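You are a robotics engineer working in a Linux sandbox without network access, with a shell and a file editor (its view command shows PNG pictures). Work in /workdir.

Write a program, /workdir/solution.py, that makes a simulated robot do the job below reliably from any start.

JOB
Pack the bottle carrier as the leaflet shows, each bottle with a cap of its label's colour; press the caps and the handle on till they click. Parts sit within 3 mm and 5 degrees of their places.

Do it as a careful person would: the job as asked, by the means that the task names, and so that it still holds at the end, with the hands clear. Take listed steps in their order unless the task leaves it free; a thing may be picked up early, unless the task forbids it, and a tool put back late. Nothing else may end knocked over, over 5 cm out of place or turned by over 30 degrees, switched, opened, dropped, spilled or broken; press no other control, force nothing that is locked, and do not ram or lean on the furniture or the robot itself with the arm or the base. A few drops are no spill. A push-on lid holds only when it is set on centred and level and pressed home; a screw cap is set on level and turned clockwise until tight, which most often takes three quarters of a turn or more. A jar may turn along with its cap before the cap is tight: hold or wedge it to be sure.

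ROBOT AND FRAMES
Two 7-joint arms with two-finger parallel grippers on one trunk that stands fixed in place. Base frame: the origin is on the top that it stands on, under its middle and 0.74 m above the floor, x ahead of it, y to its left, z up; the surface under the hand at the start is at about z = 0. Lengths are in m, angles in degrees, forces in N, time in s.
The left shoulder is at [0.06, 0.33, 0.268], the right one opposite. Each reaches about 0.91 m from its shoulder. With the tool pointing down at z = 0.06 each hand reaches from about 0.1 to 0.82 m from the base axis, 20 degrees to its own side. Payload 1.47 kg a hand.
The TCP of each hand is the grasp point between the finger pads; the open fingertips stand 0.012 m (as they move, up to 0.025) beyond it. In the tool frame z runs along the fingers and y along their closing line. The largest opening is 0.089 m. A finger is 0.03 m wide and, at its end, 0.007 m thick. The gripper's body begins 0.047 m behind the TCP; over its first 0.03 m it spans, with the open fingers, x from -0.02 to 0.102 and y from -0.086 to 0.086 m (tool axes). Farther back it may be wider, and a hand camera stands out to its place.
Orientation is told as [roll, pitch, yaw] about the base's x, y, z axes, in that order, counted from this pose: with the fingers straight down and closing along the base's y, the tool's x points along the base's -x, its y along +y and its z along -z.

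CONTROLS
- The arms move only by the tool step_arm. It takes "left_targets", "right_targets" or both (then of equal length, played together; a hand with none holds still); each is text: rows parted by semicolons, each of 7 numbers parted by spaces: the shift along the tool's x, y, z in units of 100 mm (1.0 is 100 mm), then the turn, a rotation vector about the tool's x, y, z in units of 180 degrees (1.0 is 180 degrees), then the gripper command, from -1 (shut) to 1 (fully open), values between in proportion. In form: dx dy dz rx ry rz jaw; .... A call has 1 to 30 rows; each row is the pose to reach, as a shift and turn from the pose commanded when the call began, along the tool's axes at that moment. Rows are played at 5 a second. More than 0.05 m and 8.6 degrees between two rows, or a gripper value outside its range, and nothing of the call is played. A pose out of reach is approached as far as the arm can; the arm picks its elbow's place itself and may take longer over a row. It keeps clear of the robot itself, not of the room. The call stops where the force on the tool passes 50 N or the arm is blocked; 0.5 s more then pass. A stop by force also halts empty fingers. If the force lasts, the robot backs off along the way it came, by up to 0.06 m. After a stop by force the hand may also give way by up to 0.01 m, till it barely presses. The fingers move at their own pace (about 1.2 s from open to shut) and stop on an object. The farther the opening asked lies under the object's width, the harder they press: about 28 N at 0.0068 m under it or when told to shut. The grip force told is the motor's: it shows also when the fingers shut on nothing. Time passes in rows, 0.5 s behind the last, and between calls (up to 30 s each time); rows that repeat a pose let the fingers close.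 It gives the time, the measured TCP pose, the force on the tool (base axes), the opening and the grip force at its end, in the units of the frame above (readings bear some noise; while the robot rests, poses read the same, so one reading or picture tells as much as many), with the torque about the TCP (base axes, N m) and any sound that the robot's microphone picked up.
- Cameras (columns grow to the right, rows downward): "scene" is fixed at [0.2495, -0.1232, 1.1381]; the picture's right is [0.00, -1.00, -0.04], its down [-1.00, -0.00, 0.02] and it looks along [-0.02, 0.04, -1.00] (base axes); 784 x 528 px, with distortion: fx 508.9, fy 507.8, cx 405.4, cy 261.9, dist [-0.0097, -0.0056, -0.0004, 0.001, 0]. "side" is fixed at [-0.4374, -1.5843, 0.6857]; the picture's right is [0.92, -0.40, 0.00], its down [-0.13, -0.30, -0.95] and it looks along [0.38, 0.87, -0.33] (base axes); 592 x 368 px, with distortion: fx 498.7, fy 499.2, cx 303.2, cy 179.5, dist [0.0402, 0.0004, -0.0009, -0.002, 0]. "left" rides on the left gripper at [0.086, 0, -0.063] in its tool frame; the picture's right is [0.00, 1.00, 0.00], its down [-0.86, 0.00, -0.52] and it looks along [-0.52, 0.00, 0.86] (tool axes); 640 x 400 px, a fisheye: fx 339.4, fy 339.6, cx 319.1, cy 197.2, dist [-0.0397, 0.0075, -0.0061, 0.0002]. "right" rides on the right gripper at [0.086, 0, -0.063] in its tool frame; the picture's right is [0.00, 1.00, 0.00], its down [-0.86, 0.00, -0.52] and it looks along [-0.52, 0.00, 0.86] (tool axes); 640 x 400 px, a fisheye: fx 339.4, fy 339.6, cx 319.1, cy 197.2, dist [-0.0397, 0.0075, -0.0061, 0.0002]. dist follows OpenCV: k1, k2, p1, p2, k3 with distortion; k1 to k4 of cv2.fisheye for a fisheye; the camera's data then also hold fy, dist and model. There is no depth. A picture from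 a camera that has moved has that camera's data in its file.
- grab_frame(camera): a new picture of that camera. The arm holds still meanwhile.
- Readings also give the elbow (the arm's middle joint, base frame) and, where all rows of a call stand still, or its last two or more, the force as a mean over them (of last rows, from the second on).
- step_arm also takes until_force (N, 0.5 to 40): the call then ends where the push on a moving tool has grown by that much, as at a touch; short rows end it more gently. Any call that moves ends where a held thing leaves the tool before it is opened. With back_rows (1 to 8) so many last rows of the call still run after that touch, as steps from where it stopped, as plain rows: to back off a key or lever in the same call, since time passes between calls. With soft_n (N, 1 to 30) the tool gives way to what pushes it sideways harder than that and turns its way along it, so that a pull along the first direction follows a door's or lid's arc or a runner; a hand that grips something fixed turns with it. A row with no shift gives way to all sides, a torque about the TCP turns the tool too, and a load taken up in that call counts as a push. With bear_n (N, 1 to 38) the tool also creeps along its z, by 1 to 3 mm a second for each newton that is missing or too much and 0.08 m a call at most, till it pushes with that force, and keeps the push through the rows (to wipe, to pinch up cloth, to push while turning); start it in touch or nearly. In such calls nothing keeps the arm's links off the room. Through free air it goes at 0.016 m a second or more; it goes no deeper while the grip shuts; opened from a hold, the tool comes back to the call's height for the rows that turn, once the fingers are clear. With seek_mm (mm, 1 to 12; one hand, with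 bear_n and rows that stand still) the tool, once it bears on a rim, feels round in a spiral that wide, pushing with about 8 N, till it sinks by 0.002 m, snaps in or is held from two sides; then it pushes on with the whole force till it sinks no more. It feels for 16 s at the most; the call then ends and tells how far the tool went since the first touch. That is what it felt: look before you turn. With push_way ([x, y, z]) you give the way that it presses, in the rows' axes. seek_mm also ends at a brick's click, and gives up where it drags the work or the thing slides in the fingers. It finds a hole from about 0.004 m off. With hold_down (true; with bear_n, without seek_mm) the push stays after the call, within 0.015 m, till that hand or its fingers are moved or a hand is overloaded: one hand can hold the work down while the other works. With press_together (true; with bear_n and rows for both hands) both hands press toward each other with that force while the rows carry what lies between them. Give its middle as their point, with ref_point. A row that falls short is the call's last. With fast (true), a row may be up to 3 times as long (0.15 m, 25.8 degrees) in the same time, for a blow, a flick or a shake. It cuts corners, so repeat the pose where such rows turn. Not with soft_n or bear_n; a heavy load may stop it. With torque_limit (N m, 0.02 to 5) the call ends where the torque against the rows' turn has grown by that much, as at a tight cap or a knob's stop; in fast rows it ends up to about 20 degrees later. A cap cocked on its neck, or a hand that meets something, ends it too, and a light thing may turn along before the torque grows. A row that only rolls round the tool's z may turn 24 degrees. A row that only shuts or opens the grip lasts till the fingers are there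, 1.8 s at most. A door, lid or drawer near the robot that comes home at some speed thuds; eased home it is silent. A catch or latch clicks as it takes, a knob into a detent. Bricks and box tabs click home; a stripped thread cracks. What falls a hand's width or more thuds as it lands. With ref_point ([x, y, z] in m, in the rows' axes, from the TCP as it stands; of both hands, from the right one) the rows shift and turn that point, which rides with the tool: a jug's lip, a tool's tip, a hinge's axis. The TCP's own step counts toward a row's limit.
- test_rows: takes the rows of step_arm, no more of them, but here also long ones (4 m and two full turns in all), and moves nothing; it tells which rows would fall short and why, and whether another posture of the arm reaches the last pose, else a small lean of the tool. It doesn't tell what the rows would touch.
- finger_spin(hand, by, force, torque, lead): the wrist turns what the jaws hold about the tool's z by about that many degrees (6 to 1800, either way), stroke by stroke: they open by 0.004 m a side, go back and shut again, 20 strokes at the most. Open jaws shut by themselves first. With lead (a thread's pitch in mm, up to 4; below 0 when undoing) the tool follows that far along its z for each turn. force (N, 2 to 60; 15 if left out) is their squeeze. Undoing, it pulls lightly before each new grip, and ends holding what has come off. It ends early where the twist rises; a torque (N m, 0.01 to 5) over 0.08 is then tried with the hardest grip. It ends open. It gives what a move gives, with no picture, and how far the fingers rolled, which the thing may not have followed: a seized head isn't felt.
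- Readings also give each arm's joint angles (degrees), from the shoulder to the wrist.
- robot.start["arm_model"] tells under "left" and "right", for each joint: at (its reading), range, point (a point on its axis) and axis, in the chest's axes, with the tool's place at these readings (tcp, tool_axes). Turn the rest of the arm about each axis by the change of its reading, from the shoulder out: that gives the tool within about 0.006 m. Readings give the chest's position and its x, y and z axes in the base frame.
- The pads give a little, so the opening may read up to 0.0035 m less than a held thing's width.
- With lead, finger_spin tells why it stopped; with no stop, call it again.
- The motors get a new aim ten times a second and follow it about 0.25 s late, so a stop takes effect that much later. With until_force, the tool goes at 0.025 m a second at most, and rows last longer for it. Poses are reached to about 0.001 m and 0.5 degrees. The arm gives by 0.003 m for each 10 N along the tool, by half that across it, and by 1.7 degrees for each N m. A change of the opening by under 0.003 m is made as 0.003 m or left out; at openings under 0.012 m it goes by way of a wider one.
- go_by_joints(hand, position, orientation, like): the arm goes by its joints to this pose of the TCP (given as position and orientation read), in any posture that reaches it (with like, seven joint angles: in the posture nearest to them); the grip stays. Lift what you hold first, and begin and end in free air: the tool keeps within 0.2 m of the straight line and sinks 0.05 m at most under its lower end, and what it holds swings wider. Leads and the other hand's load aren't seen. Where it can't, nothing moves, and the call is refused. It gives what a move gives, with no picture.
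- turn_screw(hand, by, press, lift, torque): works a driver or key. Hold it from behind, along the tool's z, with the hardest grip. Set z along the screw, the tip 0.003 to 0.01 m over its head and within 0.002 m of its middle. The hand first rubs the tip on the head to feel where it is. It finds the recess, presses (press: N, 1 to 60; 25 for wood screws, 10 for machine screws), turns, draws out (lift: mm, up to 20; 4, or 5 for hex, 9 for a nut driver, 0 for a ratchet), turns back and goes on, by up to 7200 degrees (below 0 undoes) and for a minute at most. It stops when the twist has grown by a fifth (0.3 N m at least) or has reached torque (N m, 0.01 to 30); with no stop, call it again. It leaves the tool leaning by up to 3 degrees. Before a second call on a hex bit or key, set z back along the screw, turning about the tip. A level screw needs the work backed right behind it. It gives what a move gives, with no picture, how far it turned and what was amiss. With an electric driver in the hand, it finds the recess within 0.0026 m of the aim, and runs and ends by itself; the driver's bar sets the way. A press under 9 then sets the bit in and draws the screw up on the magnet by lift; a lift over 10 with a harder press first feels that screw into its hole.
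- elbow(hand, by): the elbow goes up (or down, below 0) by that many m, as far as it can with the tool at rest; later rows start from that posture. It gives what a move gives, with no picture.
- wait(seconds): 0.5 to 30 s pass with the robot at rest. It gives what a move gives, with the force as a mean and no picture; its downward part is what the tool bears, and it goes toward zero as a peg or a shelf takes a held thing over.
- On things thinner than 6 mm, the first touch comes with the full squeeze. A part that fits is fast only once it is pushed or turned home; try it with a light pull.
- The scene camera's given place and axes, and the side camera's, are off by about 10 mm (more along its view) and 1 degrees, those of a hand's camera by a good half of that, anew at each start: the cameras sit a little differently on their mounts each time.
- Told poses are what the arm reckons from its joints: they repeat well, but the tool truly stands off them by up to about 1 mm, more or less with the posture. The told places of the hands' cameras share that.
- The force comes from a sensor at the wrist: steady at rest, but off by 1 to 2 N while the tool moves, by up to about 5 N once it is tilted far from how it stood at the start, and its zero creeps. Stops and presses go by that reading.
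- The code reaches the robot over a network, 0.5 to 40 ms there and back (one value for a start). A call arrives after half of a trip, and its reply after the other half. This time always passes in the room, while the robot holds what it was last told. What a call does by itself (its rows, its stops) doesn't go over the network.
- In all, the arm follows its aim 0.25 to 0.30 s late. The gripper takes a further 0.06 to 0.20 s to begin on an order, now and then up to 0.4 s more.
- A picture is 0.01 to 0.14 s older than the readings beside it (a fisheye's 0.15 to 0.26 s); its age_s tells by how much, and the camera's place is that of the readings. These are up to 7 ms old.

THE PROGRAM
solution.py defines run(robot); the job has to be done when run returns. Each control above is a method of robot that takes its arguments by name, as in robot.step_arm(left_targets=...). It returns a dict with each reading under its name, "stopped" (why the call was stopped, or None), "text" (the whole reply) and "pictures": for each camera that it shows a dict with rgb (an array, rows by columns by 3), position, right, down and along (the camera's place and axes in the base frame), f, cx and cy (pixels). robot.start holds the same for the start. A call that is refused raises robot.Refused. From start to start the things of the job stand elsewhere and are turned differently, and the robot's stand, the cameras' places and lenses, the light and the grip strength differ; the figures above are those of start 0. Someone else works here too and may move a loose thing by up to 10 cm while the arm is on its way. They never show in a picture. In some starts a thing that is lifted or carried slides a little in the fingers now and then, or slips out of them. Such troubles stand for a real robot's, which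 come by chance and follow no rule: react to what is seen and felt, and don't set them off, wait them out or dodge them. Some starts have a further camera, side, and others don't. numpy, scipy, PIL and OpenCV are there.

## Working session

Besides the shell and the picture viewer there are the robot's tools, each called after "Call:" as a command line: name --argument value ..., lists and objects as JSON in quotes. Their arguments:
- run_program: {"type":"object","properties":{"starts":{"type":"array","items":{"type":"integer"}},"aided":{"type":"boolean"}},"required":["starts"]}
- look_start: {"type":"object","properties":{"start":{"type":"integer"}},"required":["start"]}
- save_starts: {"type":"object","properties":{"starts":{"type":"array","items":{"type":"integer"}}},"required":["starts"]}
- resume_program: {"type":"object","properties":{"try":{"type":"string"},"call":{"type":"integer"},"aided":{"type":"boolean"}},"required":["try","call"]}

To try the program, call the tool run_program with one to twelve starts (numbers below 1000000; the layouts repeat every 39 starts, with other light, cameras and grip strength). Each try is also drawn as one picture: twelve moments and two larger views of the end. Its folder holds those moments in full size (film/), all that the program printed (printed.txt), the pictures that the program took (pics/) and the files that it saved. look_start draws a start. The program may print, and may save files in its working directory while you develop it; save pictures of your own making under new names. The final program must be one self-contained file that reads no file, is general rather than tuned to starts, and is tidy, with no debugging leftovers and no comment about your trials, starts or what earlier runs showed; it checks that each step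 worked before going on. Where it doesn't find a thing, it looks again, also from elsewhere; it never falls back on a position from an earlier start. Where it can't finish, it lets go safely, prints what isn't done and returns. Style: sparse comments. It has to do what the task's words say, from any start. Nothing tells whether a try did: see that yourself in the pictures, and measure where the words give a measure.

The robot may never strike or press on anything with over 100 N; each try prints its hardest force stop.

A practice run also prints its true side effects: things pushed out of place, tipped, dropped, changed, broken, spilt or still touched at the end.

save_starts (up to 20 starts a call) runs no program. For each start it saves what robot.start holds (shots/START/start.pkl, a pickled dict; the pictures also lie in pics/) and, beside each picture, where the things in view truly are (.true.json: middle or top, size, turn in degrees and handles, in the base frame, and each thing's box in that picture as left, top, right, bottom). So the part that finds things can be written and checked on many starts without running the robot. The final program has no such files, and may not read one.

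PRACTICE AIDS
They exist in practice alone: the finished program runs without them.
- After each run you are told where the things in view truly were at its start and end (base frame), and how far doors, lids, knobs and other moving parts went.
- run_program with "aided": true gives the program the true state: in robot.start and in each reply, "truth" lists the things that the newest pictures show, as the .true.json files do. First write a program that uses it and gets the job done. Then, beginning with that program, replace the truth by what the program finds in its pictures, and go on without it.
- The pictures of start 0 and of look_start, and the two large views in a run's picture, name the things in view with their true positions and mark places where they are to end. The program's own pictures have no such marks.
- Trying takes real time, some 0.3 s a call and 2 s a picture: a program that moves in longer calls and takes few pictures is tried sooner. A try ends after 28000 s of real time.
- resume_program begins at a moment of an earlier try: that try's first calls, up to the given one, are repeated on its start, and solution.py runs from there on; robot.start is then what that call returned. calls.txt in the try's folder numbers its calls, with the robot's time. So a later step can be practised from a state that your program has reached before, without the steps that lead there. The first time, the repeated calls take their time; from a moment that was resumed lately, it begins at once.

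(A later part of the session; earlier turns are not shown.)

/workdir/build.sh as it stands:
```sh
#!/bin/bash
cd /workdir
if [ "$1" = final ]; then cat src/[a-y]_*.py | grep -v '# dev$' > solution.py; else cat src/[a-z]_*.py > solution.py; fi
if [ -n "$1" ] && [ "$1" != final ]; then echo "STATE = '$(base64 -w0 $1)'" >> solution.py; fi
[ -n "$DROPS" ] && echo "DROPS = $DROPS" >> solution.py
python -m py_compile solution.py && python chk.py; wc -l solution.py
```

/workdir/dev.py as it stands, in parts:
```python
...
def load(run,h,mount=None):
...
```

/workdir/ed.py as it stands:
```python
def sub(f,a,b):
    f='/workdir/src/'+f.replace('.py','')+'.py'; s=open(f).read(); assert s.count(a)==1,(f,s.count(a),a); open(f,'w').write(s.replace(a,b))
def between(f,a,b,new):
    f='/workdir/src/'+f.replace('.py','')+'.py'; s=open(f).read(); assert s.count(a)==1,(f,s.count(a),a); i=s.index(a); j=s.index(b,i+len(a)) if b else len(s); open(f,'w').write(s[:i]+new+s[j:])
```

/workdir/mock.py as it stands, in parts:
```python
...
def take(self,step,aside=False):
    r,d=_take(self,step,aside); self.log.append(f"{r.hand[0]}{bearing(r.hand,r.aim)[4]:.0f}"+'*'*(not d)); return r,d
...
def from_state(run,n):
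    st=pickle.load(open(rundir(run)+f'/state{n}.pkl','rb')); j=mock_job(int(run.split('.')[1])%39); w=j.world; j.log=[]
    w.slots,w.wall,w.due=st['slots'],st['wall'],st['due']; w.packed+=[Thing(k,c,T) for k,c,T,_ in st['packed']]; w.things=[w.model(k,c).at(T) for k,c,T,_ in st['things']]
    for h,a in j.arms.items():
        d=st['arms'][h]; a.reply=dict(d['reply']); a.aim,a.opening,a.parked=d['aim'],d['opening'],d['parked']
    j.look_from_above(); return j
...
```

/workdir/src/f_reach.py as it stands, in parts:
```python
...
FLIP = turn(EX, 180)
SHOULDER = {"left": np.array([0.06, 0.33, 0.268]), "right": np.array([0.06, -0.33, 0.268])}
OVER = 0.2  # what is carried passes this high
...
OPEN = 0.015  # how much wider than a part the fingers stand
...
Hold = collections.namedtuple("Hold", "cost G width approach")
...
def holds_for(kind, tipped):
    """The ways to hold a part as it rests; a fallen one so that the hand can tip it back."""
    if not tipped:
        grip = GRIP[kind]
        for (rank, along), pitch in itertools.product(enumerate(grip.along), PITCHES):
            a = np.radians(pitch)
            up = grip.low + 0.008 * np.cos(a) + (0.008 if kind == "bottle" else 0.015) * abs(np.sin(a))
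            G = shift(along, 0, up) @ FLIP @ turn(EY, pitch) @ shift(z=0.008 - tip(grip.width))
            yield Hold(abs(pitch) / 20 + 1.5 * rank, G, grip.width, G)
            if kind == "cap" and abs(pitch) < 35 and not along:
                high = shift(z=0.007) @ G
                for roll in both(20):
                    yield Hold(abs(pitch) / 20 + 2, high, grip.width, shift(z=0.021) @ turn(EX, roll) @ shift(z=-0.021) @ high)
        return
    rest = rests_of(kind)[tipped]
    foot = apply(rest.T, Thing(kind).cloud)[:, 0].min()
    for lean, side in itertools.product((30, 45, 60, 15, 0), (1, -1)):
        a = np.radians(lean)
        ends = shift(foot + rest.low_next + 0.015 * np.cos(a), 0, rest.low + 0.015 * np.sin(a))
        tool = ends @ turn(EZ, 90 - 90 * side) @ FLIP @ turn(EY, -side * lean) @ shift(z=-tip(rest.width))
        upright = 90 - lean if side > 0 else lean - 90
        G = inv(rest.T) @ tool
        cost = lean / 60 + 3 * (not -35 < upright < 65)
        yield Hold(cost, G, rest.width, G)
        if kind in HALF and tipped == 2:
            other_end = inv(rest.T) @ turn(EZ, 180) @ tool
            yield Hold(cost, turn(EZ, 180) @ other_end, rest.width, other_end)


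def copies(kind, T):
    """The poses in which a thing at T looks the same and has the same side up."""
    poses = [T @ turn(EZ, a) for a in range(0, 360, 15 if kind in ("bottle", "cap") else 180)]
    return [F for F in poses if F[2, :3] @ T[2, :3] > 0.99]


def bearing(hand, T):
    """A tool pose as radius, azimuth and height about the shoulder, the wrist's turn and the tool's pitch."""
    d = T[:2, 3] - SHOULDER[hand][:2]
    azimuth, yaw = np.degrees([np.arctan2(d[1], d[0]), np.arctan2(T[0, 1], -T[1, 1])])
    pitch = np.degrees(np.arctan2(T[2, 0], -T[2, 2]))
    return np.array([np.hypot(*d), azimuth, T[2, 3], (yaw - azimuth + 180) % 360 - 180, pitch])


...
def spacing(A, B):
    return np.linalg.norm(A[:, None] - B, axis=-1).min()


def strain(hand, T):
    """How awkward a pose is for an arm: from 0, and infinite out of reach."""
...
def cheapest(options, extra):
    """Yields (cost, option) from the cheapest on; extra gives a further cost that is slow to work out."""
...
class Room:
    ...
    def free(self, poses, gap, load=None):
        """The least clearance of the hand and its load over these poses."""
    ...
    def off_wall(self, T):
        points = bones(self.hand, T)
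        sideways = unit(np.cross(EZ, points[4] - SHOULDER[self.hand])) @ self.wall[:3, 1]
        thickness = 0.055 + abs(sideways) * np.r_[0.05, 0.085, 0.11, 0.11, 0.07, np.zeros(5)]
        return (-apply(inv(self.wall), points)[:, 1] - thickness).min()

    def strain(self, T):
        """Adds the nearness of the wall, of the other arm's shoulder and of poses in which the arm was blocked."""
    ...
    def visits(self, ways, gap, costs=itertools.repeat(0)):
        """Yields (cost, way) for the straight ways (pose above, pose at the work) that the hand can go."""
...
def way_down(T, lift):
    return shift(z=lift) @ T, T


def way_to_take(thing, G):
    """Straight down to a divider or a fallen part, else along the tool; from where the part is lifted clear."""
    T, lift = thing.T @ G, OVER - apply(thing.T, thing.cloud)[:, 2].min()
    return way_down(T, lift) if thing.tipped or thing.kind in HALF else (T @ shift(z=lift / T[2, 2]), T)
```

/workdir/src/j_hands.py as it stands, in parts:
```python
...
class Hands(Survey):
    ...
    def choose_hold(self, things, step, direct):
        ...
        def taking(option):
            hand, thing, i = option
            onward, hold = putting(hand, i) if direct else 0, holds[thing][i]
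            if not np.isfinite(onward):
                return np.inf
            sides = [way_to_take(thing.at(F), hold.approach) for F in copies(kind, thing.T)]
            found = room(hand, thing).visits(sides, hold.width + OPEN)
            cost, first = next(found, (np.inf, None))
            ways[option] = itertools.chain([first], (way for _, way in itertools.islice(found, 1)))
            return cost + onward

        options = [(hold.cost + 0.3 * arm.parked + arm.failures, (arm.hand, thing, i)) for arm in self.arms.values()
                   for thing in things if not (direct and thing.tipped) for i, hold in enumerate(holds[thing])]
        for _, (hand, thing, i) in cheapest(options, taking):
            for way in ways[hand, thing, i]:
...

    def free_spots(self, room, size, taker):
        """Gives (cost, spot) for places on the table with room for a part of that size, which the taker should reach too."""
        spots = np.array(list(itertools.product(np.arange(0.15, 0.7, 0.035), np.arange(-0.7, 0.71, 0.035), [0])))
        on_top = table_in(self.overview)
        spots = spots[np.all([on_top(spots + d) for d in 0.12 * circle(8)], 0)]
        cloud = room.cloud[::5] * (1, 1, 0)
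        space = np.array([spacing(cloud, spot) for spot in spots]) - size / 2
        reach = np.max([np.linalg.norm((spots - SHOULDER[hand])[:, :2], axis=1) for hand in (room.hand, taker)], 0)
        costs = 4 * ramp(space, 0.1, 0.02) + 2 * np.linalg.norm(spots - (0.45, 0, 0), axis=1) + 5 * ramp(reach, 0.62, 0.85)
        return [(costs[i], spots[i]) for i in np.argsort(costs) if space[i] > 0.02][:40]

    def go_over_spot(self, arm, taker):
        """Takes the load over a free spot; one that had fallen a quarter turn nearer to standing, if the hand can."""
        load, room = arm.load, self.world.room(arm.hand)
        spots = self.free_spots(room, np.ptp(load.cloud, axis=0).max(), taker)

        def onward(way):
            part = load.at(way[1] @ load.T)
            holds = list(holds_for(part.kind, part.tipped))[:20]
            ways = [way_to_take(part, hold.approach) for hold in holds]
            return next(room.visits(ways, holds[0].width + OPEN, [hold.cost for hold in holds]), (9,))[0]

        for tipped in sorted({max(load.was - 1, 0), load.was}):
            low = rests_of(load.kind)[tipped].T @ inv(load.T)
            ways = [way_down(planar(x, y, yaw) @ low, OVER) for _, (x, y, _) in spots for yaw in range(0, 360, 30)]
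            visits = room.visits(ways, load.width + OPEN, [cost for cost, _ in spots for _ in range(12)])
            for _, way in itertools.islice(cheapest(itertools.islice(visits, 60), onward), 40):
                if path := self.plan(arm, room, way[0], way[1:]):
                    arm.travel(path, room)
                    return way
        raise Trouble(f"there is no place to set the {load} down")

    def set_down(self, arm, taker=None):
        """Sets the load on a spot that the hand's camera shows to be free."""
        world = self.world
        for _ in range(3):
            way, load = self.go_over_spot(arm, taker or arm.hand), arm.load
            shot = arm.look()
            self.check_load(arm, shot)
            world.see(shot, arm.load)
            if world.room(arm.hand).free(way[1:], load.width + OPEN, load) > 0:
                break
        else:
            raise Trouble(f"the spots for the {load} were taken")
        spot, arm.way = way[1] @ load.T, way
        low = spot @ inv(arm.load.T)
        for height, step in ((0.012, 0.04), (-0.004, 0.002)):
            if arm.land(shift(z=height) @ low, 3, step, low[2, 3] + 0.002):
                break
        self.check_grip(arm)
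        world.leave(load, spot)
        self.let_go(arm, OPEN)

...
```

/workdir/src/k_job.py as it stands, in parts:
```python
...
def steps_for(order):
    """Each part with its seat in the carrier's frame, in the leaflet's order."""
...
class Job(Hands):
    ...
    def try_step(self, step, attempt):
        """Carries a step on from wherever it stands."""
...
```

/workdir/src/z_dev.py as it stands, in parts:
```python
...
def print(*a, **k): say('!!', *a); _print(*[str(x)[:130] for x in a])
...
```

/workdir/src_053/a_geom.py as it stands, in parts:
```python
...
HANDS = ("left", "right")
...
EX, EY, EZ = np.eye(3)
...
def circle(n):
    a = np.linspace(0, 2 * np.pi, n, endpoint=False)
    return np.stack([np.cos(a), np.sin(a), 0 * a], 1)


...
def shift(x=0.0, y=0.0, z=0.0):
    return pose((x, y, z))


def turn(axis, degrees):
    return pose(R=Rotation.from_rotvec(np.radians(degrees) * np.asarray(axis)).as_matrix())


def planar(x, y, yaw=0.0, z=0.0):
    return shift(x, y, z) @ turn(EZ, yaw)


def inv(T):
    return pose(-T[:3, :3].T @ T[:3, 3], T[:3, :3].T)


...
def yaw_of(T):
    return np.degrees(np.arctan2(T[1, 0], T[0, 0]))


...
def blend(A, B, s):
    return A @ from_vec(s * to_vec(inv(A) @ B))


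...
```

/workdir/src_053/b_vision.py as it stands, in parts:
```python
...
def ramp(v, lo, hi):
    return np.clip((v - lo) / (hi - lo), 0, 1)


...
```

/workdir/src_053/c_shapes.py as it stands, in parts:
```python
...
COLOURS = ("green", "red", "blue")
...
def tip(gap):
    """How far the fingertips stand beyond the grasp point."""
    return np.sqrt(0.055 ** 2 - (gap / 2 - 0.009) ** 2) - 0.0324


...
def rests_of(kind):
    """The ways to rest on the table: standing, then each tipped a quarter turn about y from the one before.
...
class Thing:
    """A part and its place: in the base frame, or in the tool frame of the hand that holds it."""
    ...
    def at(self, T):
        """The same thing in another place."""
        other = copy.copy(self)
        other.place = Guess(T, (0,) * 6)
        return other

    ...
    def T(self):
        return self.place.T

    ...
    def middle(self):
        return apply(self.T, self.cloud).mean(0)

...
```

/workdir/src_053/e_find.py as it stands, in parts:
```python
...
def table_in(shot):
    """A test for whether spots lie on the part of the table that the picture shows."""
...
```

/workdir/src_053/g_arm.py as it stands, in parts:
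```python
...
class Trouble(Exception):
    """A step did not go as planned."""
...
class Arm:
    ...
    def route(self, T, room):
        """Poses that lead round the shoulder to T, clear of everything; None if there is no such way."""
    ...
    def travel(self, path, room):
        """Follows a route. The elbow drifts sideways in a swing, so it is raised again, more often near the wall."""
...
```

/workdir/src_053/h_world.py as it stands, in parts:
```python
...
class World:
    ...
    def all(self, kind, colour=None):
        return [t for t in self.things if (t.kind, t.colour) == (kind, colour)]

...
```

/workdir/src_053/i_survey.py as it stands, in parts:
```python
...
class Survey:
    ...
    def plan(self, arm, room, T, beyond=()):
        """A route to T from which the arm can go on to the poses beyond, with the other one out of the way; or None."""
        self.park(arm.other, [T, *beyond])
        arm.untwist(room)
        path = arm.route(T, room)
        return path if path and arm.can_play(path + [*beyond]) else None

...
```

View /workdir/runs/055_start205/film.png

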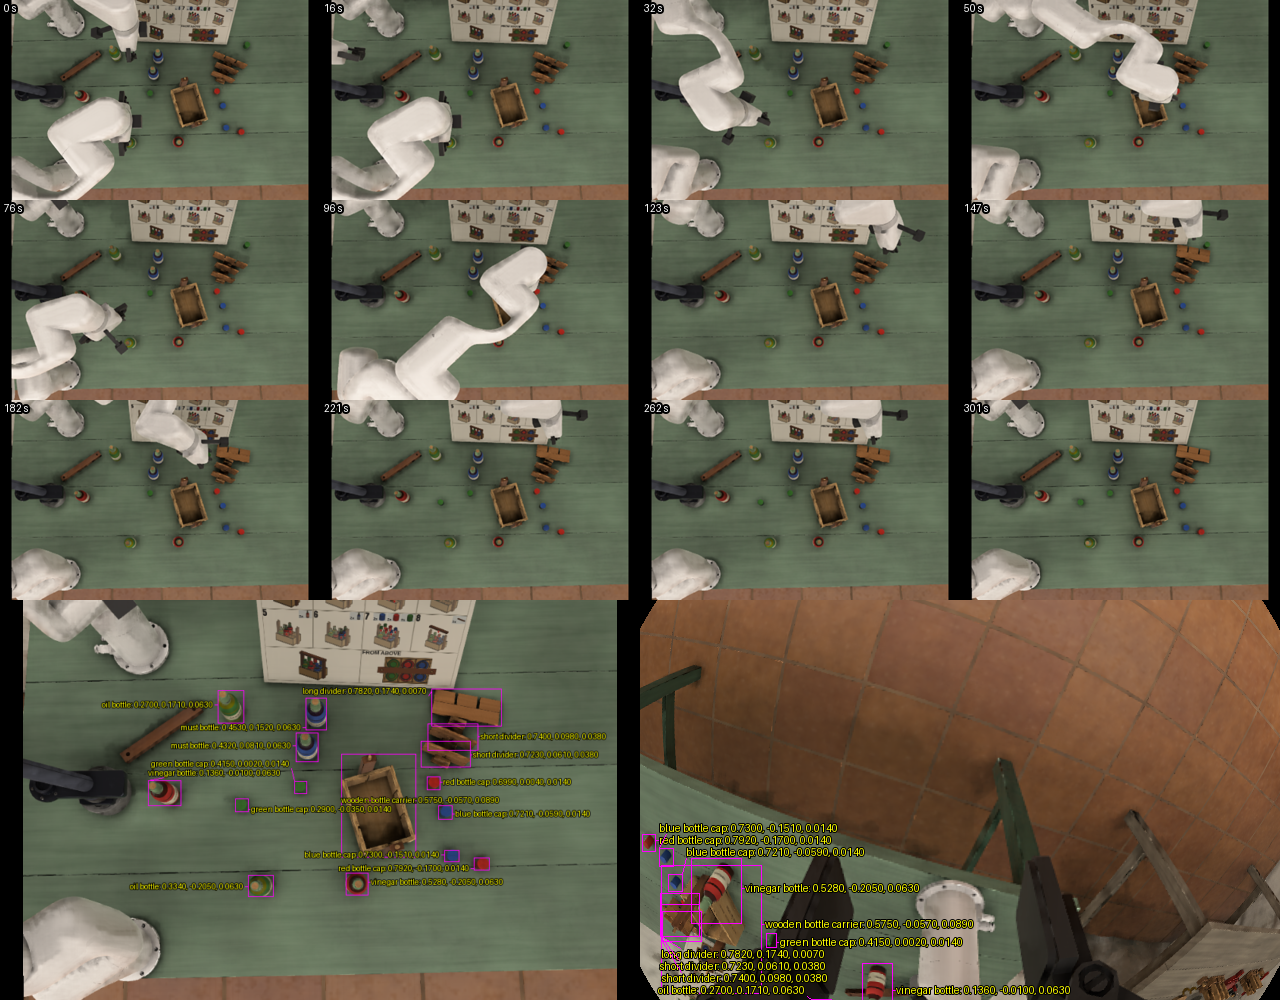

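```bash
cd /workdir; for f in runs/0[3-5]*_start*/printed.txt; do if grep -q "fell$" $f; then echo "$(dirname $f | cut -d/ -f2): $(grep 'fell$' $f | sed 's/The //; s/ fell//' | tr '\n' ',') $(tail -1 $f | cut -c1-22)"; fi; done | tail -50; sed -n 136,142p runs/055_start205/calls.txt | cut -c1-400
```

```text
033_start25: long divider: it, Not done: long divider
034_start22: green bottle: it, Not done: green bottle
035_start22: green bottle: it, Not done: green bottle
036_start22: green bottle: it,red bottle: it,blue bottle: it,green cap: it,green cap: it,red cap: it,red cap: it,blue cap: it,handle: it, Not done: handle
037_start28: short divider: it, The carrier is packed.
041_start22: long divider: it, Not done: long divider
042_start22: long divider: it,short divider: it, Not done: short divide
043_start22: long divider: it,short divider: it,short divider: it, Not done: green bottle
044_start39: green bottle: it,green bottle: it,green cap: it, Not done: green cap, r
044_start46: short divider: it, The carrier is packed.
046_start51: short divider, Not done: red cap, blu
046_start53: red bottle, Not done: handle
046_start54: green bottle,blue bottle,blue bottle,green cap, The carrier is packed.
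046_start59: blue bottle, The carrier is packed.
048_start65: blue bottle, The carrier is packed.
048_start66: short divider,blue bottle,red cap, The carrier is packed.
048_start68: blue cap, Not done: blue cap, ha
048_start92: handle, The carrier is packed.
052_start74: red bottle,handle,handle, The carrier is packed.
052_start75: blue bottle, The carrier is packed.
052_start76: short divider,blue bottle, The carrier is packed.
052_start78: green bottle, The carrier is packed.
053_start82: short divider,green bottle,red bottle, Not done: handle
053_start87: short divider, Not done: short divide
054_start87: long divider, Not done: short divide
055_start126: handle, The carrier is packed.
055_start205: long divider, Not done: long divider
136 213.1 s step_arm
137 214.1 s wait
138 214.1 s grab_frame
139 216.4 s test_rows
140 217.6 s step_arm
141 218.6 s wait
142 218.6 s grab_frame
```

```bash
cd /workdir; cat src/c_shapes.py; cat sh.py
```

```text
# ---------------------------------------------------------------- the parts, each standing on z = 0

RIM, FLOOR, POST, PEG, PEG_X = 0.072, 0.008, 0.166, 0.178, 0.086
CELL_X, CELL_Y = 0.049, 0.0245
HALF = {"long": 0.0735, "short": 0.049}
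HEIGHT = {"long": 0.06, "short": 0.06, "bottle": 0.125, "cap": 0.027, "handle": 0.016}
RACK = (("short", -0.04), ("short", 0.0), ("long", 0.04))
COLOURS = ("green", "red", "blue")


def both(v):
    return -v, v


def carrier_shape():
    parts = [Box(both(0.079), both(0.0545), (0, RIM), "wood", 0.0005)]
    for s in (-1, 1):
        parts += [Box((s * 0.079, s * 0.093), both(0.013), (0, POST), "wood", 0.0015),
                  Rod(0.004, (POST, PEG), "wood", 0.0008, s * PEG_X)]
    return parts


def divider_shape(kind, y=0.0, z=0.0):
    half, across = HALF[kind], (y - 0.0025, y + 0.0025)
    low, high = (z, z + 0.03), (z + 0.03, z + 0.06)
    if kind == "long":
        spans = [(both(half), low), ((-half, -0.0275), high), (both(0.0215), high), ((0.0275, half), high)]
    else:
        spans = [(both(half), high), ((-half, -0.003), low), ((0.003, half), low)]
    return [Box(x, across, up, "wood", 0.0004) for x, up in spans]


def rack_shape(slots=()):
    parts = [Box(both(0.018), both(0.057), (0, FLOOR), "wood")]
    parts += [Box(both(0.018), (y - 0.011, y + 0.011), (FLOOR, 0.022), "wood") for _, y in RACK]
    return parts + [part for kind, y in slots for part in divider_shape(kind, y, FLOOR)]


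def bottle_shape(colour, lying):
    """From above, a standing bottle shows its cork and a lying one its white band."""
    return [Rod(0.021, (0, 0.021), None, 0.001), Rod(0.021, (0.021, 0.048), "paper" if lying else None, 0.001),
            Rod(0.021, (0.048, 0.074), colour, 0.001),
            Rod(0.019, (0.074, 0.081), colour, 0.002), Rod(0.015, (0.081, 0.092), None, 0.003),
            Ring(0.021, 0.021, colour, 1), Ring(0.021, 0.0485, colour, -1), Ring(0.017, 0.083, colour, 1),
            Rod(0.0095, (0.092, 0.125), None, 0.001), Ring(0.007, 0.125, None if lying else "wood")]


def leaflet_shape():
    """The sheet in its own plane: x to the reader's right, y up the page."""
    parts = [Box(both(0.21), (0, 0.3), (-0.003, 0), "paper")]
    for x, y, wide, high in [(0.107, 0.048, 0.047, 0.034), (-0.102, 0.045, 0.02, 0.025)] + [
            (x, y, 0.016, 0.011) for x in (-0.152, -0.051, 0.05, 0.15) for y in (0.127, 0.215)]:
        parts.append(Box((x - wide, x + wide), (y - high, y + high), (-0.001, 0.0002), "ink"))
    return parts


def tip(gap):
    """How far the fingertips stand beyond the grasp point."""
    return np.sqrt(0.055 ** 2 - (gap / 2 - 0.009) ** 2) - 0.0324


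def finger_shape(gap):
    parts, end = [], tip(gap)
    for s in (-1, 1):
        for x, y, z, skin in ((0.0146, (0, 0.002), (-0.04, 0.0003), "black"),
                              (0.015, (0.002, 0.007), (-0.043, 0), "black"),
                              (0.0083, (0.006, 0.0132), (-0.043, -0.0102), "black"),
                              (0.02, (0, 0.018), (-0.07, -0.029), None),
                              (0.012, (0, 0.05), (-0.07, -0.038), None)):
            parts.append(Box(both(x), s * (gap / 2 + np.array(y)), end + np.array(z), skin))
    return parts


@functools.lru_cache
def shape(kind, colour=None, lying=False):
    if kind in HALF:
        return divider_shape(kind)
    return {"carrier": carrier_shape, "rack": lambda: rack_shape(RACK), "leaflet": leaflet_shape,
            "bottle": lambda: bottle_shape(colour, lying),
            "cap": lambda: [Rod(0.012, (0, 0.027), colour, 0.0008)],
            "handle": lambda: [Box(both(0.1), both(0.012), (0, 0.016), "wood", 0.0003),
                               *(Hole(0.0042, x, 0.016, "wood") for x in both(PEG_X))]}[kind]()


LEAN, TIP = turn(EX, 60), turn(EY, 90)
Rest = collections.namedtuple("Rest", "T width low low_next")


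@functools.lru_cache
def rests_of(kind):
    """The ways to rest on the table: standing, then each tipped a quarter turn about y from the one before.

    With each go its width along y, and how low the fingertips may be before and after it is tipped back."""
    rests = [Rest(LEAN if kind == "leaflet" else np.eye(4), 0, 0, 0)]
    if kind == "cap":
        rests += [Rest(shift(-0.0135, 0, 0.012) @ TIP, 0.024, 0.002, 0.002),
                  Rest(shift(z=0.027) @ TIP @ TIP, 0.024, 0.002, 0.002)]
    if kind == "bottle":
        rests += [Rest(shift(-0.065, 0, 0.021) @ TIP, 0.019, 0.007, 0.104)]
    if kind in HALF:
        rests += [Rest(shift(-0.03, 0, HALF[kind]) @ TIP, 0.005, 2 * HALF[kind] - 0.035, 0.03),
                  Rest(shift(0, -0.03, 0.0025) @ TIP @ turn(EZ, 90) @ TIP, 0.06, 0.0008, 2 * HALF[kind] - 0.04)]
    return rests


@functools.lru_cache
def samples_of(parts):
    """Points and normals of the outer surface, by skin."""
    found = {}
    for part in parts:
        P, N = part.surface(max(0.009, np.sort(part.half)[1] / 3.5))
        bare = np.all([p.distance(P + 1e-4 * unit(N)) > 0 for p in parts], 0)
        if part.skin and not getattr(part, "border", 0) and not isinstance(part, Hole):
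            found.setdefault(part.skin, []).append(np.stack([P, N])[:, bare])
    return {skin: np.concatenate(v, 1).astype(np.float32) for skin, v in found.items()}


class Thing:
    """A part and its place: in the base frame, or in the tool frame of the hand that holds it."""

    def __init__(self, kind, colour=None, T=np.eye(4), parts=None, hand=None):
        self.kind, self.colour, self.hand, self.own_parts = kind, colour, hand, parts
        self.place = Guess(T, (0,) * 6)
        self.packed = []
        self.merit = 0.0

    @property
    def parts(self):
        return self.own_parts or shape(self.kind, self.colour, not self.hand and abs(self.T[2, 2]) < 0.3)

    @property
    def samples(self):
        return samples_of(tuple(self.parts))

    def cloud(self):
        P = np.concatenate([p.cloud(0.015 if p.half.max() > 0.12 else 0.006) for p in self.parts])
        return P[(np.abs(P[:, :2]) > (0.07, 0.046)).any(1)] if self.kind == "carrier" else P

    def at(self, T):
        """The same thing in another place."""
        other = copy.copy(self)
        other.place = Guess(T, (0,) * 6)
        return other

    def __str__(self):
        return f"{self.colour} {self.kind}" if self.colour else self.kind + " divider" * (self.kind in HALF)

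    @property
    def T(self):
        return self.place.T

    @property
    def tipped(self):
        """By how many quarter turns it is off standing."""
        return int(np.argmax([rest.T[2, :3] @ self.T[2, :3] for rest in rests_of(self.kind)]))

    @property
    def middle(self):
        return apply(self.T, self.cloud).mean(0)

    @property
    def contents(self):
        return [t.at(self.T @ t.T) for t in self.packed]

    def seen_from(self, shot):
        """Its pose in the frame of the picture's camera."""
        return inv(shot.lens @ shot.mount.T if self.hand else shot.camera) @ self.T

    def depth(self, shot, rays):
        back = inv(self.seen_from(shot))
        rays = rays @ back[:3, :3].T
        return np.min([p.depth(back[:3, 3], rays) for p in self.parts], 0)
from dev import *
a=sys.argv; ns=[int(x) for x in a[2:] if x.isdigit()]
show(a[1],ns,sc=2 if len(ns)==1 else 1.5 if len(ns)<=2 else 1,cols=1 if len(ns)<=2 else 2,draw='raw' not in a)
```

```bash
cd /workdir; python sh.py 55.205 22 23 27 28; ls -la v/a.png
```

```text
-rw-r--r-- 1 agent agent 1504057 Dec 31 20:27 v/a.png
```

View /workdir/v/a.png

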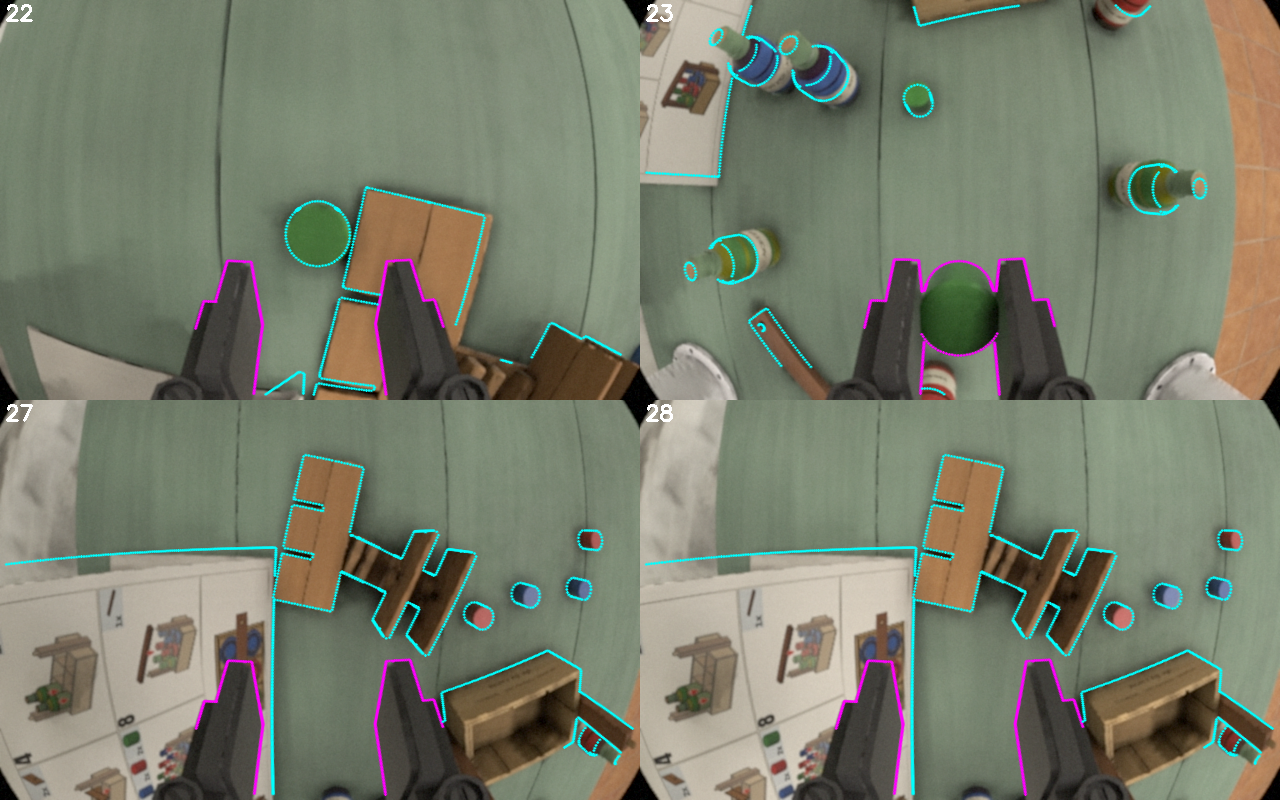

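```bash
cd /workdir; cat > t75.py <<'E'
from mock import *
j=from_state('55.205',146); w=j.world
t=w.all('long')[0]; print(t.tipped, np.round(t.T,3), t.middle)
for hand in ['left']:
    room=w.room(hand,t)
    for hold in holds_for('long',2):
        for F in copies('long',t.T):
            way=way_to_take(t.at(F),hold.approach)
            print(np.round(bearing(hand,way[1]),2), 'strain %.1f %.1f'%(strain(hand,way[0]),strain(hand,way[1])), 'wall %.3f %.3f'%(room.off_wall(way[0]),room.off_wall(way[1])), 'free %.4f'%room.free([way[1]],hold.width+OPEN), '%.4f'%room.free([blend(*way,s) for s in (1,.85,.7,.5,.25,0)],hold.width+OPEN))
E
OMP_NUM_THREADS=1 python t75.py
```

```text
2 [[-0.98 -0.    0.21  0.78]
 [ 0.21 -0.    0.98  0.14]
 [-0.    1.    0.    0.  ]
 [ 0.    0.    0.    1.  ]] [0.78 0.17 0.  ]
[  0.79 -12.18   0.02  -0.21 -30.  ] strain inf inf wall 0.065 0.066 free 0.0060 0.0060
[  0.68 -12.14   0.02 179.75 -30.  ] strain inf inf wall 0.037 0.044 free -0.0065 -0.0074
[  0.79 -12.18   0.02 179.79  30.  ] strain inf inf wall 0.065 0.066 free 0.0060 0.0060
[  0.68 -12.14   0.02  -0.25  30.  ] strain 0.0 0.0 wall 0.037 0.044 free -0.0065 -0.0074
[  0.8  -12.18   0.02  -0.21 -45.  ] strain inf inf wall 0.065 0.066 free -0.0154 -0.0154
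[  0.68 -12.14   0.02 179.75 -45.  ] strain inf inf wall 0.034 0.043 free -0.0154 -0.0154
[  0.8  -12.18   0.02 179.79  45.  ] strain inf inf wall 0.065 0.066 free 0.0058 0.0058
[  0.68 -12.14   0.02  -0.25  45.  ] strain 0.0 0.0 wall 0.034 0.043 free -0.0079 -0.0079
[  0.79 -12.18   0.02  -0.21 -60.  ] strain inf inf wall 0.065 0.066 free -0.0435 -0.0435
[  0.68 -12.14   0.02 179.75 -60.  ] strain inf inf wall 0.034 0.044 free -0.0435 -0.0435
[  0.79 -12.18   0.02 179.79  60.  ] strain inf inf wall 0.065 0.066 free 0.0055 0.0055
[  0.68 -12.14   0.02  -0.25  60.  ] strain 0.0 0.0 wall 0.034 0.044 free -0.0349 -0.0349
[  0.79 -12.17   0.02  -0.21 -15.  ] strain inf inf wall 0.064 0.065 free 0.0061 0.0061
[  0.69 -12.14   0.02 179.75 -15.  ] strain inf inf wall 0.043 0.048 free -0.0078 -0.0078
[  0.79 -12.17   0.02 179.79  15.  ] strain inf inf wall 0.064 0.065 free 0.0061 0.0061
[  0.69 -12.14   0.02  -0.25  15.  ] strain 0.0 0.0 wall 0.043 0.048 free -0.0078 -0.0078
[  0.79 -12.17   0.02  -0.21   0.  ] strain inf inf wall 0.060 0.062 free 0.0062 0.0062
[  0.69 -12.14   0.02 179.76  -0.  ] strain inf inf wall 0.054 0.055 free -0.0066 -0.0066
[  0.79 -12.17   0.02 179.79  -0.  ] strain inf inf wall 0.060 0.062 free 0.0062 0.0062
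[  0.69 -12.14   0.02  -0.24   0.  ] strain inf 0.7 wall 0.054 0.055 free -0.0066 -0.0066
```

```bash
cd /workdir; cat > e.py <<'E'
from ed import *
sub('f_reach','''            yield Hold(cost, turn(EZ, 180) @ other_end, rest.width, other_end)
''','''            yield Hold(cost, turn(EZ, 180) @ other_end, rest.width, other_end)
    body, width = (0.074, 0.042) if kind == "bottle" else (-2 * foot, rest.width)
    for x, pitch, yaw in itertools.product(np.linspace(0.015, body - 0.015, 3), (0, 30), (0, 180)):
        ends = planar(foot + x, 0, yaw, rest.low + 0.015 * np.sin(np.radians(pitch)))
        G = inv(rest.T) @ ends @ FLIP @ turn(EY, pitch) @ shift(z=-tip(width))
        yield Hold(8, G, width, G)  # a last resort, good for taking it out of a tight corner
''')
E
python e.py; cat > t76.py <<'E'
from mock import *
j=from_state('55.205',146); w=j.world
for a in j.arms.values(): a.want=None
t0=time.time()
for step in steps_for(COLOURS)[:3]:
    j.try_step(step,0); print(step,j.log,time.time()-t0)
E
OMP_NUM_THREADS=1 python t76.py 2>&1 | tail
```

```text
Traceback (most recent call last):
  File "/workdir/t76.py", line 6, in <module>
    j.try_step(step,0); print(step,j.log,time.time()-t0)
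    ~~~~~~~~~~^^^^^^^^
  File "<string>", line 2192, in try_step
  File "<string>", line 2148, in pack
  File "<string>", line 1898, in fetch
  File "<string>", line 1835, in set_down
  File "<string>", line 1829, in go_over_spot
dev.Trouble: there is no place to set the long divider down
```

```bash
cd /workdir; cat > t76.py <<'E'
from mock import *
j=from_state('55.205',146); w=j.world
for a in j.arms.values(): a.want=None
step=steps_for(COLOURS)[0]
arm,d=j.take(step); print(j.log, arm.bearing, arm.load.T.round(3))
room=w.room(arm.hand); load=arm.load
spots=j.free_spots(room,np.ptp(load.cloud,axis=0).max(),'left'); print(len(spots)); print([(round(c,1),s[:2].round(2).tolist()) for c,s in spots[:40:3]])
for tipped in (1,2):
    low = rests_of(load.kind)[tipped].T @ inv(load.T)
    ways = [way_down(planar(x, y, yaw) @ low, OVER) for _, (x, y, _) in spots for yaw in range(0, 360, 30)]
    v=list(itertools.islice(room.visits(ways, load.width + OPEN, [cost for cost, _ in spots for _ in range(12)]),10))
    print(tipped,[(round(c,1),bearing('left',w_[1]).round(2).tolist(), bool(arm.route(w_[0],room))) for c,w_ in v])
print(room.free([arm.aim],arm.gap,arm.load), arm.gap)
E
OMP_NUM_THREADS=1 python t76.py 2>&1 | tail -20
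```

```text
['l30*'] [  0.79 -12.17   0.22  -0.21  30.  ] [[-0.87  0.5   0.   -0.05]
 [-0.   -0.   -1.    0.03]
 [-0.5  -0.87  0.   -0.01]
 [ 0.    0.    0.    1.  ]]
13
[(np.float64(3.1), [0.26, 0.35]), (np.float64(3.7), [0.22, -0.14]), (np.float64(4.1), [0.43, -0.14]), (np.float64(4.6), [0.22, 0.32]), (np.float64(9.4), [0.68, -0.24])]
1 []
2 [(np.float64(5.1), [0.59, -50.59, 0.02, 20.59, 30.0], True), (np.float64(5.1), [0.59, -55.33, 0.02, -34.67, 30.0], True), (np.float64(5.1), [0.65, -52.41, 0.02, -7.59, 30.0], True), (np.float64(5.1), [0.61, -52.62, 0.02, -37.38, 30.0], True), (np.float64(5.1), [0.58, -48.54, 0.02, 48.54, 30.0], True), (np.float64(5.2), [0.6, -46.05, 0.02, 46.05, 30.0], True), (np.float64(5.2), [0.63, -48.26, 0.02, 48.26, 30.0], True), (np.float64(5.2), [0.59, -54.13, 0.02, -65.87, 30.0], True), (np.float64(5.3), [0.64, -54.53, 0.02, -35.47, 30.0], True), (np.float64(5.3), [0.56, -47.37, 0.02, 77.37, 30.0], True)]
0.03 0.06
```

```bash
cd /workdir; cat > t76.py <<'E'
from mock import *
j=from_state('55.205',146); w=j.world
for a in j.arms.values(): a.want=None
_sd=Job.set_down
def sd(self,arm,taker=None):
    print('set_down',arm.hand,arm.load,arm.load.was,arm.bearing.round(2),taker,flush=True); _sd(self,arm,taker); t=w.things[-1]; print('  ->',t.tipped,t.middle.round(2),round(yaw_of(t.T)),arm.bearing.round(2))
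Job.set_down=sd
t0=time.time()
for step in steps_for(COLOURS)[:3]:
    j.try_step(step,0); print(step,j.log,time.time()-t0)
E
OMP_NUM_THREADS=1 python t76.py 2>&1 | grep -v '^ *[~^]' | cut -c1-150| tail -20
```

```text
set_down left long divider 2 [  0.79 -12.17   0.22  -0.21  30.  ] left
  -> 2 [ 0.4 -0.1  0. ] 150 [  0.59 -50.59   0.22  20.59  30.  ]
set_down left long divider 2 [  0.5  -54.5    0.22  24.5   -0.  ] left
Traceback (most recent call last):
  File "/workdir/t76.py", line 10, in <module>
    j.try_step(step,0); print(step,j.log,time.time()-t0)
  File "<string>", line 2192, in try_step
  File "<string>", line 2148, in pack
  File "<string>", line 1898, in fetch
  File "/workdir/t76.py", line 6, in sd
    print('set_down',arm.hand,arm.load,arm.load.was,arm.bearing.round(2),taker,flush=True); _sd(self,arm,taker); t=w.things[-1]; print('  ->',t.tipped
  File "<string>", line 1835, in set_down
  File "<string>", line 1829, in go_over_spot
dev.Trouble: there is no place to set the long divider down
```

```bash
cd /workdir; cat > t76.py <<'E'
from mock import *
j=from_state('55.205',146); w=j.world
for a in j.arms.values(): a.want=None
step=steps_for(COLOURS)[0]
arm,d=j.take(step); j.set_down(arm)
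t=w.all('long')[0]
for hand in HANDS:
  room=w.room(hand,t)
  for hold in list(holds_for('long',2))[:20]:
    for F in copies('long',t.T):
        way=way_to_take(t.at(F),hold.approach)
        if max(map(room.strain,way))<20: print(hand,'%.1f'%hold.cost,np.round(bearing(hand,way[1]),2), 'strain %.1f'%max(map(room.strain,way)), 'free %.4f'%room.free([way[1]],hold.width+OPEN), '%.4f'%room.free([blend(*way,s) for s in (1,.85,.7,.5,.25,0)],hold.width+OPEN))
arm,d=j.take(step)
print(j.log, arm.bearing, arm.gap)
room=w.room(arm.hand); load=arm.load
spots=j.free_spots(room,np.ptp(load.cloud,axis=0).max(),'left'); print(len(spots)); print([(float(round(c,1)),s[:2].round(2).tolist()) for c,s in spots])
for tipped in (1,2):
    low = rests_of(load.kind)[tipped].T @ inv(load.T)
    ways = [way_down(planar(x, y, yaw) @ low, OVER) for _, (x, y, _) in spots for yaw in range(0, 360, 30)]
    v=list(itertools.islice(room.visits(ways, load.width + OPEN, [cost for cost, _ in spots for _ in range(12)]),10))
    print(tipped,[(round(c,1),bearing('left',w_[1]).round(2).tolist(), bool(arm.route(w_[0],room))) for c,w_ in v])
print(room.free([arm.aim],arm.gap,arm.load), arm.gap)
E
OMP_NUM_THREADS=1 python t76.py 2>&1 | cut -c1-400| tail -40
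```

```text
left 0.5 [   0.5   -54.84    0.02 -155.16  -30.  ] strain 3.9 free 0.0025 0.0025
left 3.5 [  0.5  -54.84   0.02  24.84  30.  ] strain 0.0 free 0.0060 0.0060
left 0.8 [   0.5   -54.91    0.02 -155.09  -45.  ] strain 3.8 free -0.0154 -0.0154
left 3.8 [  0.5  -54.91   0.02  24.91  45.  ] strain 0.0 free 0.0058 0.0058
left 1.0 [   0.5   -54.9     0.02 -155.1   -60.  ] strain 3.8 free -0.0435 -0.0435
left 1.0 [  0.5  -54.9    0.02  24.9   60.  ] strain 0.0 free -0.0254 -0.0254
left 3.2 [  0.6  -50.47   0.02  20.47 -15.  ] strain 0.9 free -0.0125 -0.0125
left 3.2 [   0.5   -54.7     0.02 -155.3   -15.  ] strain 3.9 free 0.0061 0.0061
left 3.2 [   0.6   -50.47    0.02 -159.53   15.  ] strain 5.2 free 0.0061 0.0061
left 3.2 [  0.5  -54.7    0.02  24.7   15.  ] strain 0.0 free 0.0061 0.0061
left 3.0 [  0.59 -50.62   0.02  20.62  -0.  ] strain 0.0 free -0.0049 -0.0049
left 3.0 [   0.5   -54.5     0.02 -155.5     0.  ] strain 3.9 free 0.0062 0.0062
left 3.0 [   0.59  -50.62    0.02 -159.38    0.  ] strain 4.3 free 0.0062 0.0062
left 3.0 [  0.5  -54.5    0.02  24.5   -0.  ] strain 0.0 free 0.0062 0.0062
right 0.5 [  0.43  27.22   0.02 -57.22 -30.  ] strain 0.1 free -0.0125 -0.0125
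right 0.5 [  0.38  41.4    0.02 108.6  -30.  ] strain 0.4 free 0.0025 0.0025
right 3.5 [  0.43  27.22   0.02 122.78  30.  ] strain 0.5 free -0.0028 -0.0028
right 3.5 [  0.38  41.4    0.02 -71.4   30.  ] strain 0.2 free 0.0060 0.0060
right 0.8 [  0.43  27.06   0.02 -57.06 -45.  ] strain 0.1 free -0.0326 -0.0326
right 0.8 [  0.38  41.61   0.02 108.39 -45.  ] strain 0.4 free -0.0154 -0.0154
right 3.8 [  0.43  27.06   0.02 122.94  45.  ] strain 0.5 free -0.0326 -0.0326
right 3.8 [  0.38  41.61   0.02 -71.61  45.  ] strain 0.2 free 0.0058 0.0058
right 1.0 [  0.43  27.08   0.02 -57.08 -60.  ] strain 0.1 free -0.0435 -0.0435
right 1.0 [  0.38  41.58   0.02 108.42 -60.  ] strain 0.4 free -0.0435 -0.0435
right 1.0 [  0.43  27.08   0.02 122.92  60.  ] strain 0.5 free -0.0370 -0.0370
right 1.0 [  0.38  41.58   0.02 -71.58  60.  ] strain 0.2 free -0.0329 -0.0329
right 3.2 [  0.43  27.55   0.02 -57.55 -15.  ] strain 0.1 free -0.0125 -0.0125
right 3.2 [  0.38  40.99   0.02 109.01 -15.  ] strain 0.4 free 0.0061 0.0061
right 3.2 [  0.43  27.55   0.02 122.45  15.  ] strain 0.5 free 0.0061 0.0061
right 3.2 [  0.38  40.99   0.02 -70.99  15.  ] strain 0.2 free 0.0061 0.0061
right 3.0 [  0.43  28.03   0.02 -58.03  -0.  ] strain 0.1 free -0.0049 -0.0049
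right 3.0 [  0.38  40.39   0.02 109.61   0.  ] strain 0.4 free 0.0062 0.0062
right 3.0 [  0.43  28.03   0.02 121.97   0.  ] strain 0.5 free 0.0062 0.0062
right 3.0 [  0.38  40.39   0.02 -70.39  -0.  ] strain 0.2 free 0.0062 0.0062
['l30*', 'l-0*'] [  0.5  -54.5    0.22  24.5   -0.  ] 0.06
13
[(3.1, [0.26, 0.35]), (3.3, [0.26, 0.32]), (3.4, [0.18, -0.14]), (3.7, [0.22, -0.14]), (4.1, [0.4, -0.1]), (4.1, [0.43, -0.1]), (4.1, [0.43, -0.14]), (4.3, [0.15, -0.14]), (4.4, [0.22, -0.17]), (4.6, [0.22, 0.32]), (4.7, [0.22, 0.35]), (8.6, [0.64, -0.24]), (9.4, [0.68, -0.24])]
1 []
2 []
0.03 0.06
```

```bash
cd /workdir; cat > e.py <<'E'
from ed import *
between('j_hands','    def free_spots(','    def set_down(','''    def free_spots(self, room, size, taker):
        """Gives (cost, spot) for places on the table with room for a part of that size, which the taker should reach too."""
        spots = np.array(list(itertools.product(np.arange(0.15, 0.7, 0.035), np.arange(-0.7, 0.71, 0.035), [0])))
        on_top = table_in(self.overview)
        spots = spots[np.all([on_top(spots + d) for d in 0.12 * circle(8)], 0)]
        cloud = room.cloud[::5] * (1, 1, 0)
        space = np.array([spacing(cloud, spot) for spot in spots]) - size / 2
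        reach = np.max([np.linalg.norm((spots - SHOULDER[hand])[:, :2], axis=1) for hand in (room.hand, taker)], 0)
        costs = 4 * ramp(space, 0.1, 0.02) + 2 * np.linalg.norm(spots - (0.45, 0, 0), axis=1) + 5 * ramp(reach, 0.62, 0.85)
        return [(costs[i], spots[i]) for i in np.argsort(costs) if space[i] > 0.02][:40]

    def ways_to_spots(self, room, kind, G, width, tipped, taker):
        """Yields (cost, way) for setting a part that is held so on the table, tipped by so many quarter turns."""
        spots = self.free_spots(room, np.ptp(Thing(kind).cloud, axis=0).max(), taker)
        low = min((rests_of(kind)[tipped].T @ turn(EZ, a) @ G for a in (0, 180)), key=lambda T: T[2, 2])
        ways = [way_down(planar(x, y, yaw) @ low, OVER) for _, (x, y, _) in spots for yaw in range(0, 360, 30)]
        return room.visits(ways, width + OPEN, [cost for cost, _ in spots for _ in range(12)])

    def go_over_spot(self, arm, taker):
        """Takes the load over a free spot; one that had fallen a quarter turn nearer to standing, if the hand can."""
        load, room = arm.load, self.world.room(arm.hand)

        def onward(way):
            part = load.at(way[1] @ load.T)
            holds = [hold for hold in holds_for(part.kind, part.tipped) if hold.cost < 3]
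            ways = [way_to_take(part, hold.approach) for hold in holds]
            return next(room.visits(ways, holds[0].width + OPEN, [hold.cost for hold in holds]), (9,))[0]

        for tipped in sorted({max(load.was - 1, 0), load.was}):
            visits = self.ways_to_spots(room, load.kind, inv(load.T), load.width, tipped, taker)
            for _, way in itertools.islice(cheapest(itertools.islice(visits, 60), onward), 40):
                if path := self.plan(arm, room, way[0], way[1:]):
                    arm.travel(path, room)
                    return way
        raise Trouble(f"there is no place to set the {load} down")

''')
sub('j_hands','''            ways[option] = itertools.chain([first], (way for _, way in itertools.islice(found, 1)))
            return cost + onward
''','''            ways[option] = itertools.chain([first], (way for _, way in itertools.islice(found, 1)))
            if first and thing.tipped:  # a hold that cannot tip the part back only takes it elsewhere
                righting = self.ways_to_spots(room(hand, thing), kind, hold.G, hold.width, thing.tipped - 1, hand)
                onward = 0 if next(righting, None) else 10
            return cost + onward
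''')
sub('f_reach','yield Hold(8, G, width, G)  # a last resort, good for taking it out of a tight corner','yield Hold(8, G, width, G)  # a last resort in a tight corner')
E
python e.py; cat > t76.py <<'E'
from mock import *
j=from_state('55.205',146); w=j.world
for a in j.arms.values(): a.want=None
_sd=Job.set_down
def sd(self,arm,taker=None):
    print('set_down',arm.hand,arm.load,arm.load.was,arm.bearing.round(2),taker,round(time.time()-t0),flush=True); _sd(self,arm,taker); t=w.things[-1]; print('  ->',t.tipped,t.middle.round(2),round(yaw_of(t.T)),arm.bearing.round(2))
Job.set_down=sd
t0=time.time()
for step in steps_for(COLOURS)[:3]:
    j.try_step(step,0); print(step,j.log,time.time()-t0)
E
OMP_NUM_THREADS=1 python t76.py 2>&1 | grep -v '^ *[~^]' | cut -c1-150| tail -30
```

```text
set_down left long divider 2 [  0.79 -12.17   0.22  -0.21  30.  ] left 2
  -> 2 [ 0.39 -0.1   0.  ] -120 [  0.53 -47.49   0.22 107.49  30.  ]
set_down right long divider 2 [ 0.45 36.62  0.22 23.38 -0.  ] left 13
<string>:1834: UserWarning: Gimbal lock detected. Setting third angle to zero since it is not possible to uniquely determine all angles.
<string>:1167: UserWarning: Gimbal lock detected. Setting third angle to zero since it is not possible to uniquely determine all angles.
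<string>:1798: UserWarning: Gimbal lock detected. Setting third angle to zero since it is not possible to uniquely determine all angles.
<string>:1158: UserWarning: Gimbal lock detected. Setting third angle to zero since it is not possible to uniquely determine all angles.
  -> 1 [ 0.19 -0.14  0.07] 90 [  0.22  60.32   0.32 -60.32  90.  ]
set_down right long divider 1 [  0.25  59.72   0.34  30.28 -30.  ] left 15
  -> 0 [ 0.19 -0.14  0.03] 0 [  0.2   72.54   0.25 -72.54  60.  ]
long divider ['l30*', 'r-0*', 'r-30*', 'r30'] 18.534877061843872
set_down left short divider 0 [  0.73 -22.15   0.27  -2.3   30.  ] right 19
  -> 0 [ 0.39 -0.1   0.03] -60 [  0.57 -52.64   0.27  -7.36  30.  ]
short divider ['l30*', 'r-0*', 'r-30*', 'r30', 'l30*', 'r-0'] 21.722036123275757
set_down left short divider 0 [  0.74 -19.03   0.27  -5.42  30.  ] right 22
  -> 0 [ 0.39 -0.1   0.03] -60 [  0.57 -52.64   0.27  -7.36  30.  ]
short divider ['l30*', 'r-0*', 'r-30*', 'r30', 'l30*', 'r-0', 'l30*', 'r-0'] 24.71373224258423
```

```bash
cd /workdir; cat > e.py <<'E'
from ed import *
sub('f_reach','itertools.product((30, 45, 60, 15, 0), (1, -1))','itertools.product((30, 45, 60, 15), (1, -1))')
sub('f_reach','cost = lean / 60 + 3 * (not -35 < upright < 65)','cost = lean / 60 + 3 * (upright < -35) + 5 * (abs(upright) > 65)')
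E
python e.py; OMP_NUM_THREADS=1 python t76.py 2>&1 | grep -v '^ *[~^]' | cut -c1-150| tail -30
```

```text
set_down left long divider 2 [  0.79 -12.17   0.22  -0.21  30.  ] left 1
  -> 2 [ 0.39 -0.1   0.  ] -120 [  0.53 -47.49   0.22 107.49  30.  ]
set_down right long divider 2 [  0.45  36.98   0.22  23.02 -30.  ] left 8
  -> 1 [ 0.19 -0.17  0.07] 28 [   0.21   56.72    0.33 -116.72   60.  ]
set_down right long divider 1 [  0.22  48.87   0.34 -18.87 -30.  ] left 10
  -> 0 [ 0.19 -0.18  0.03] 120 [ 0.19 32.    0.25 88.   60.  ]
long divider ['l30*', 'r-30*', 'r-30*', 'r30'] 14.263835430145264
set_down left short divider 0 [  0.73 -22.15   0.27  -2.3   30.  ] right 15
  -> 0 [ 0.39 -0.1   0.03] -60 [  0.57 -52.64   0.27  -7.36  30.  ]
short divider ['l30*', 'r-30*', 'r-30*', 'r30', 'l30*', 'r-0'] 17.80528950691223
set_down left short divider 0 [  0.74 -19.03   0.27  -5.42  30.  ] right 18
  -> 0 [ 0.39 -0.1   0.03] -60 [  0.57 -52.64   0.27  -7.36  30.  ]
short divider ['l30*', 'r-30*', 'r-30*', 'r30', 'l30*', 'r-0', 'l30*', 'r-0'] 20.928770303726196
```

```bash
cd /workdir; DROPS='{"until":3}' ./build.sh runs/055_start205/state146.pkl | tail -1; cat src/z_dev.py | cut -c1-220 | sed -n 1,117p | grep -n "DROPS\|STATE" 
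```

```text
2362 solution.py
79:    if len(self.world.packed) >= DROPS.get('until', 99) and a[0] == 0: raise Stuck('dev until')
83:STATE = None
86:    if STATE is None: return _prepare(self)
87:    import base64; restore(self, pickle.loads(base64.b64decode(STATE)))
91:    if STATE is not None:
92:        import base64; st = pickle.loads(base64.b64decode(STATE))
106:DROPS = {}
111:    if DROPS.get(key):
112:        x, y, z, pitch = DROPS[key].pop(0)
```

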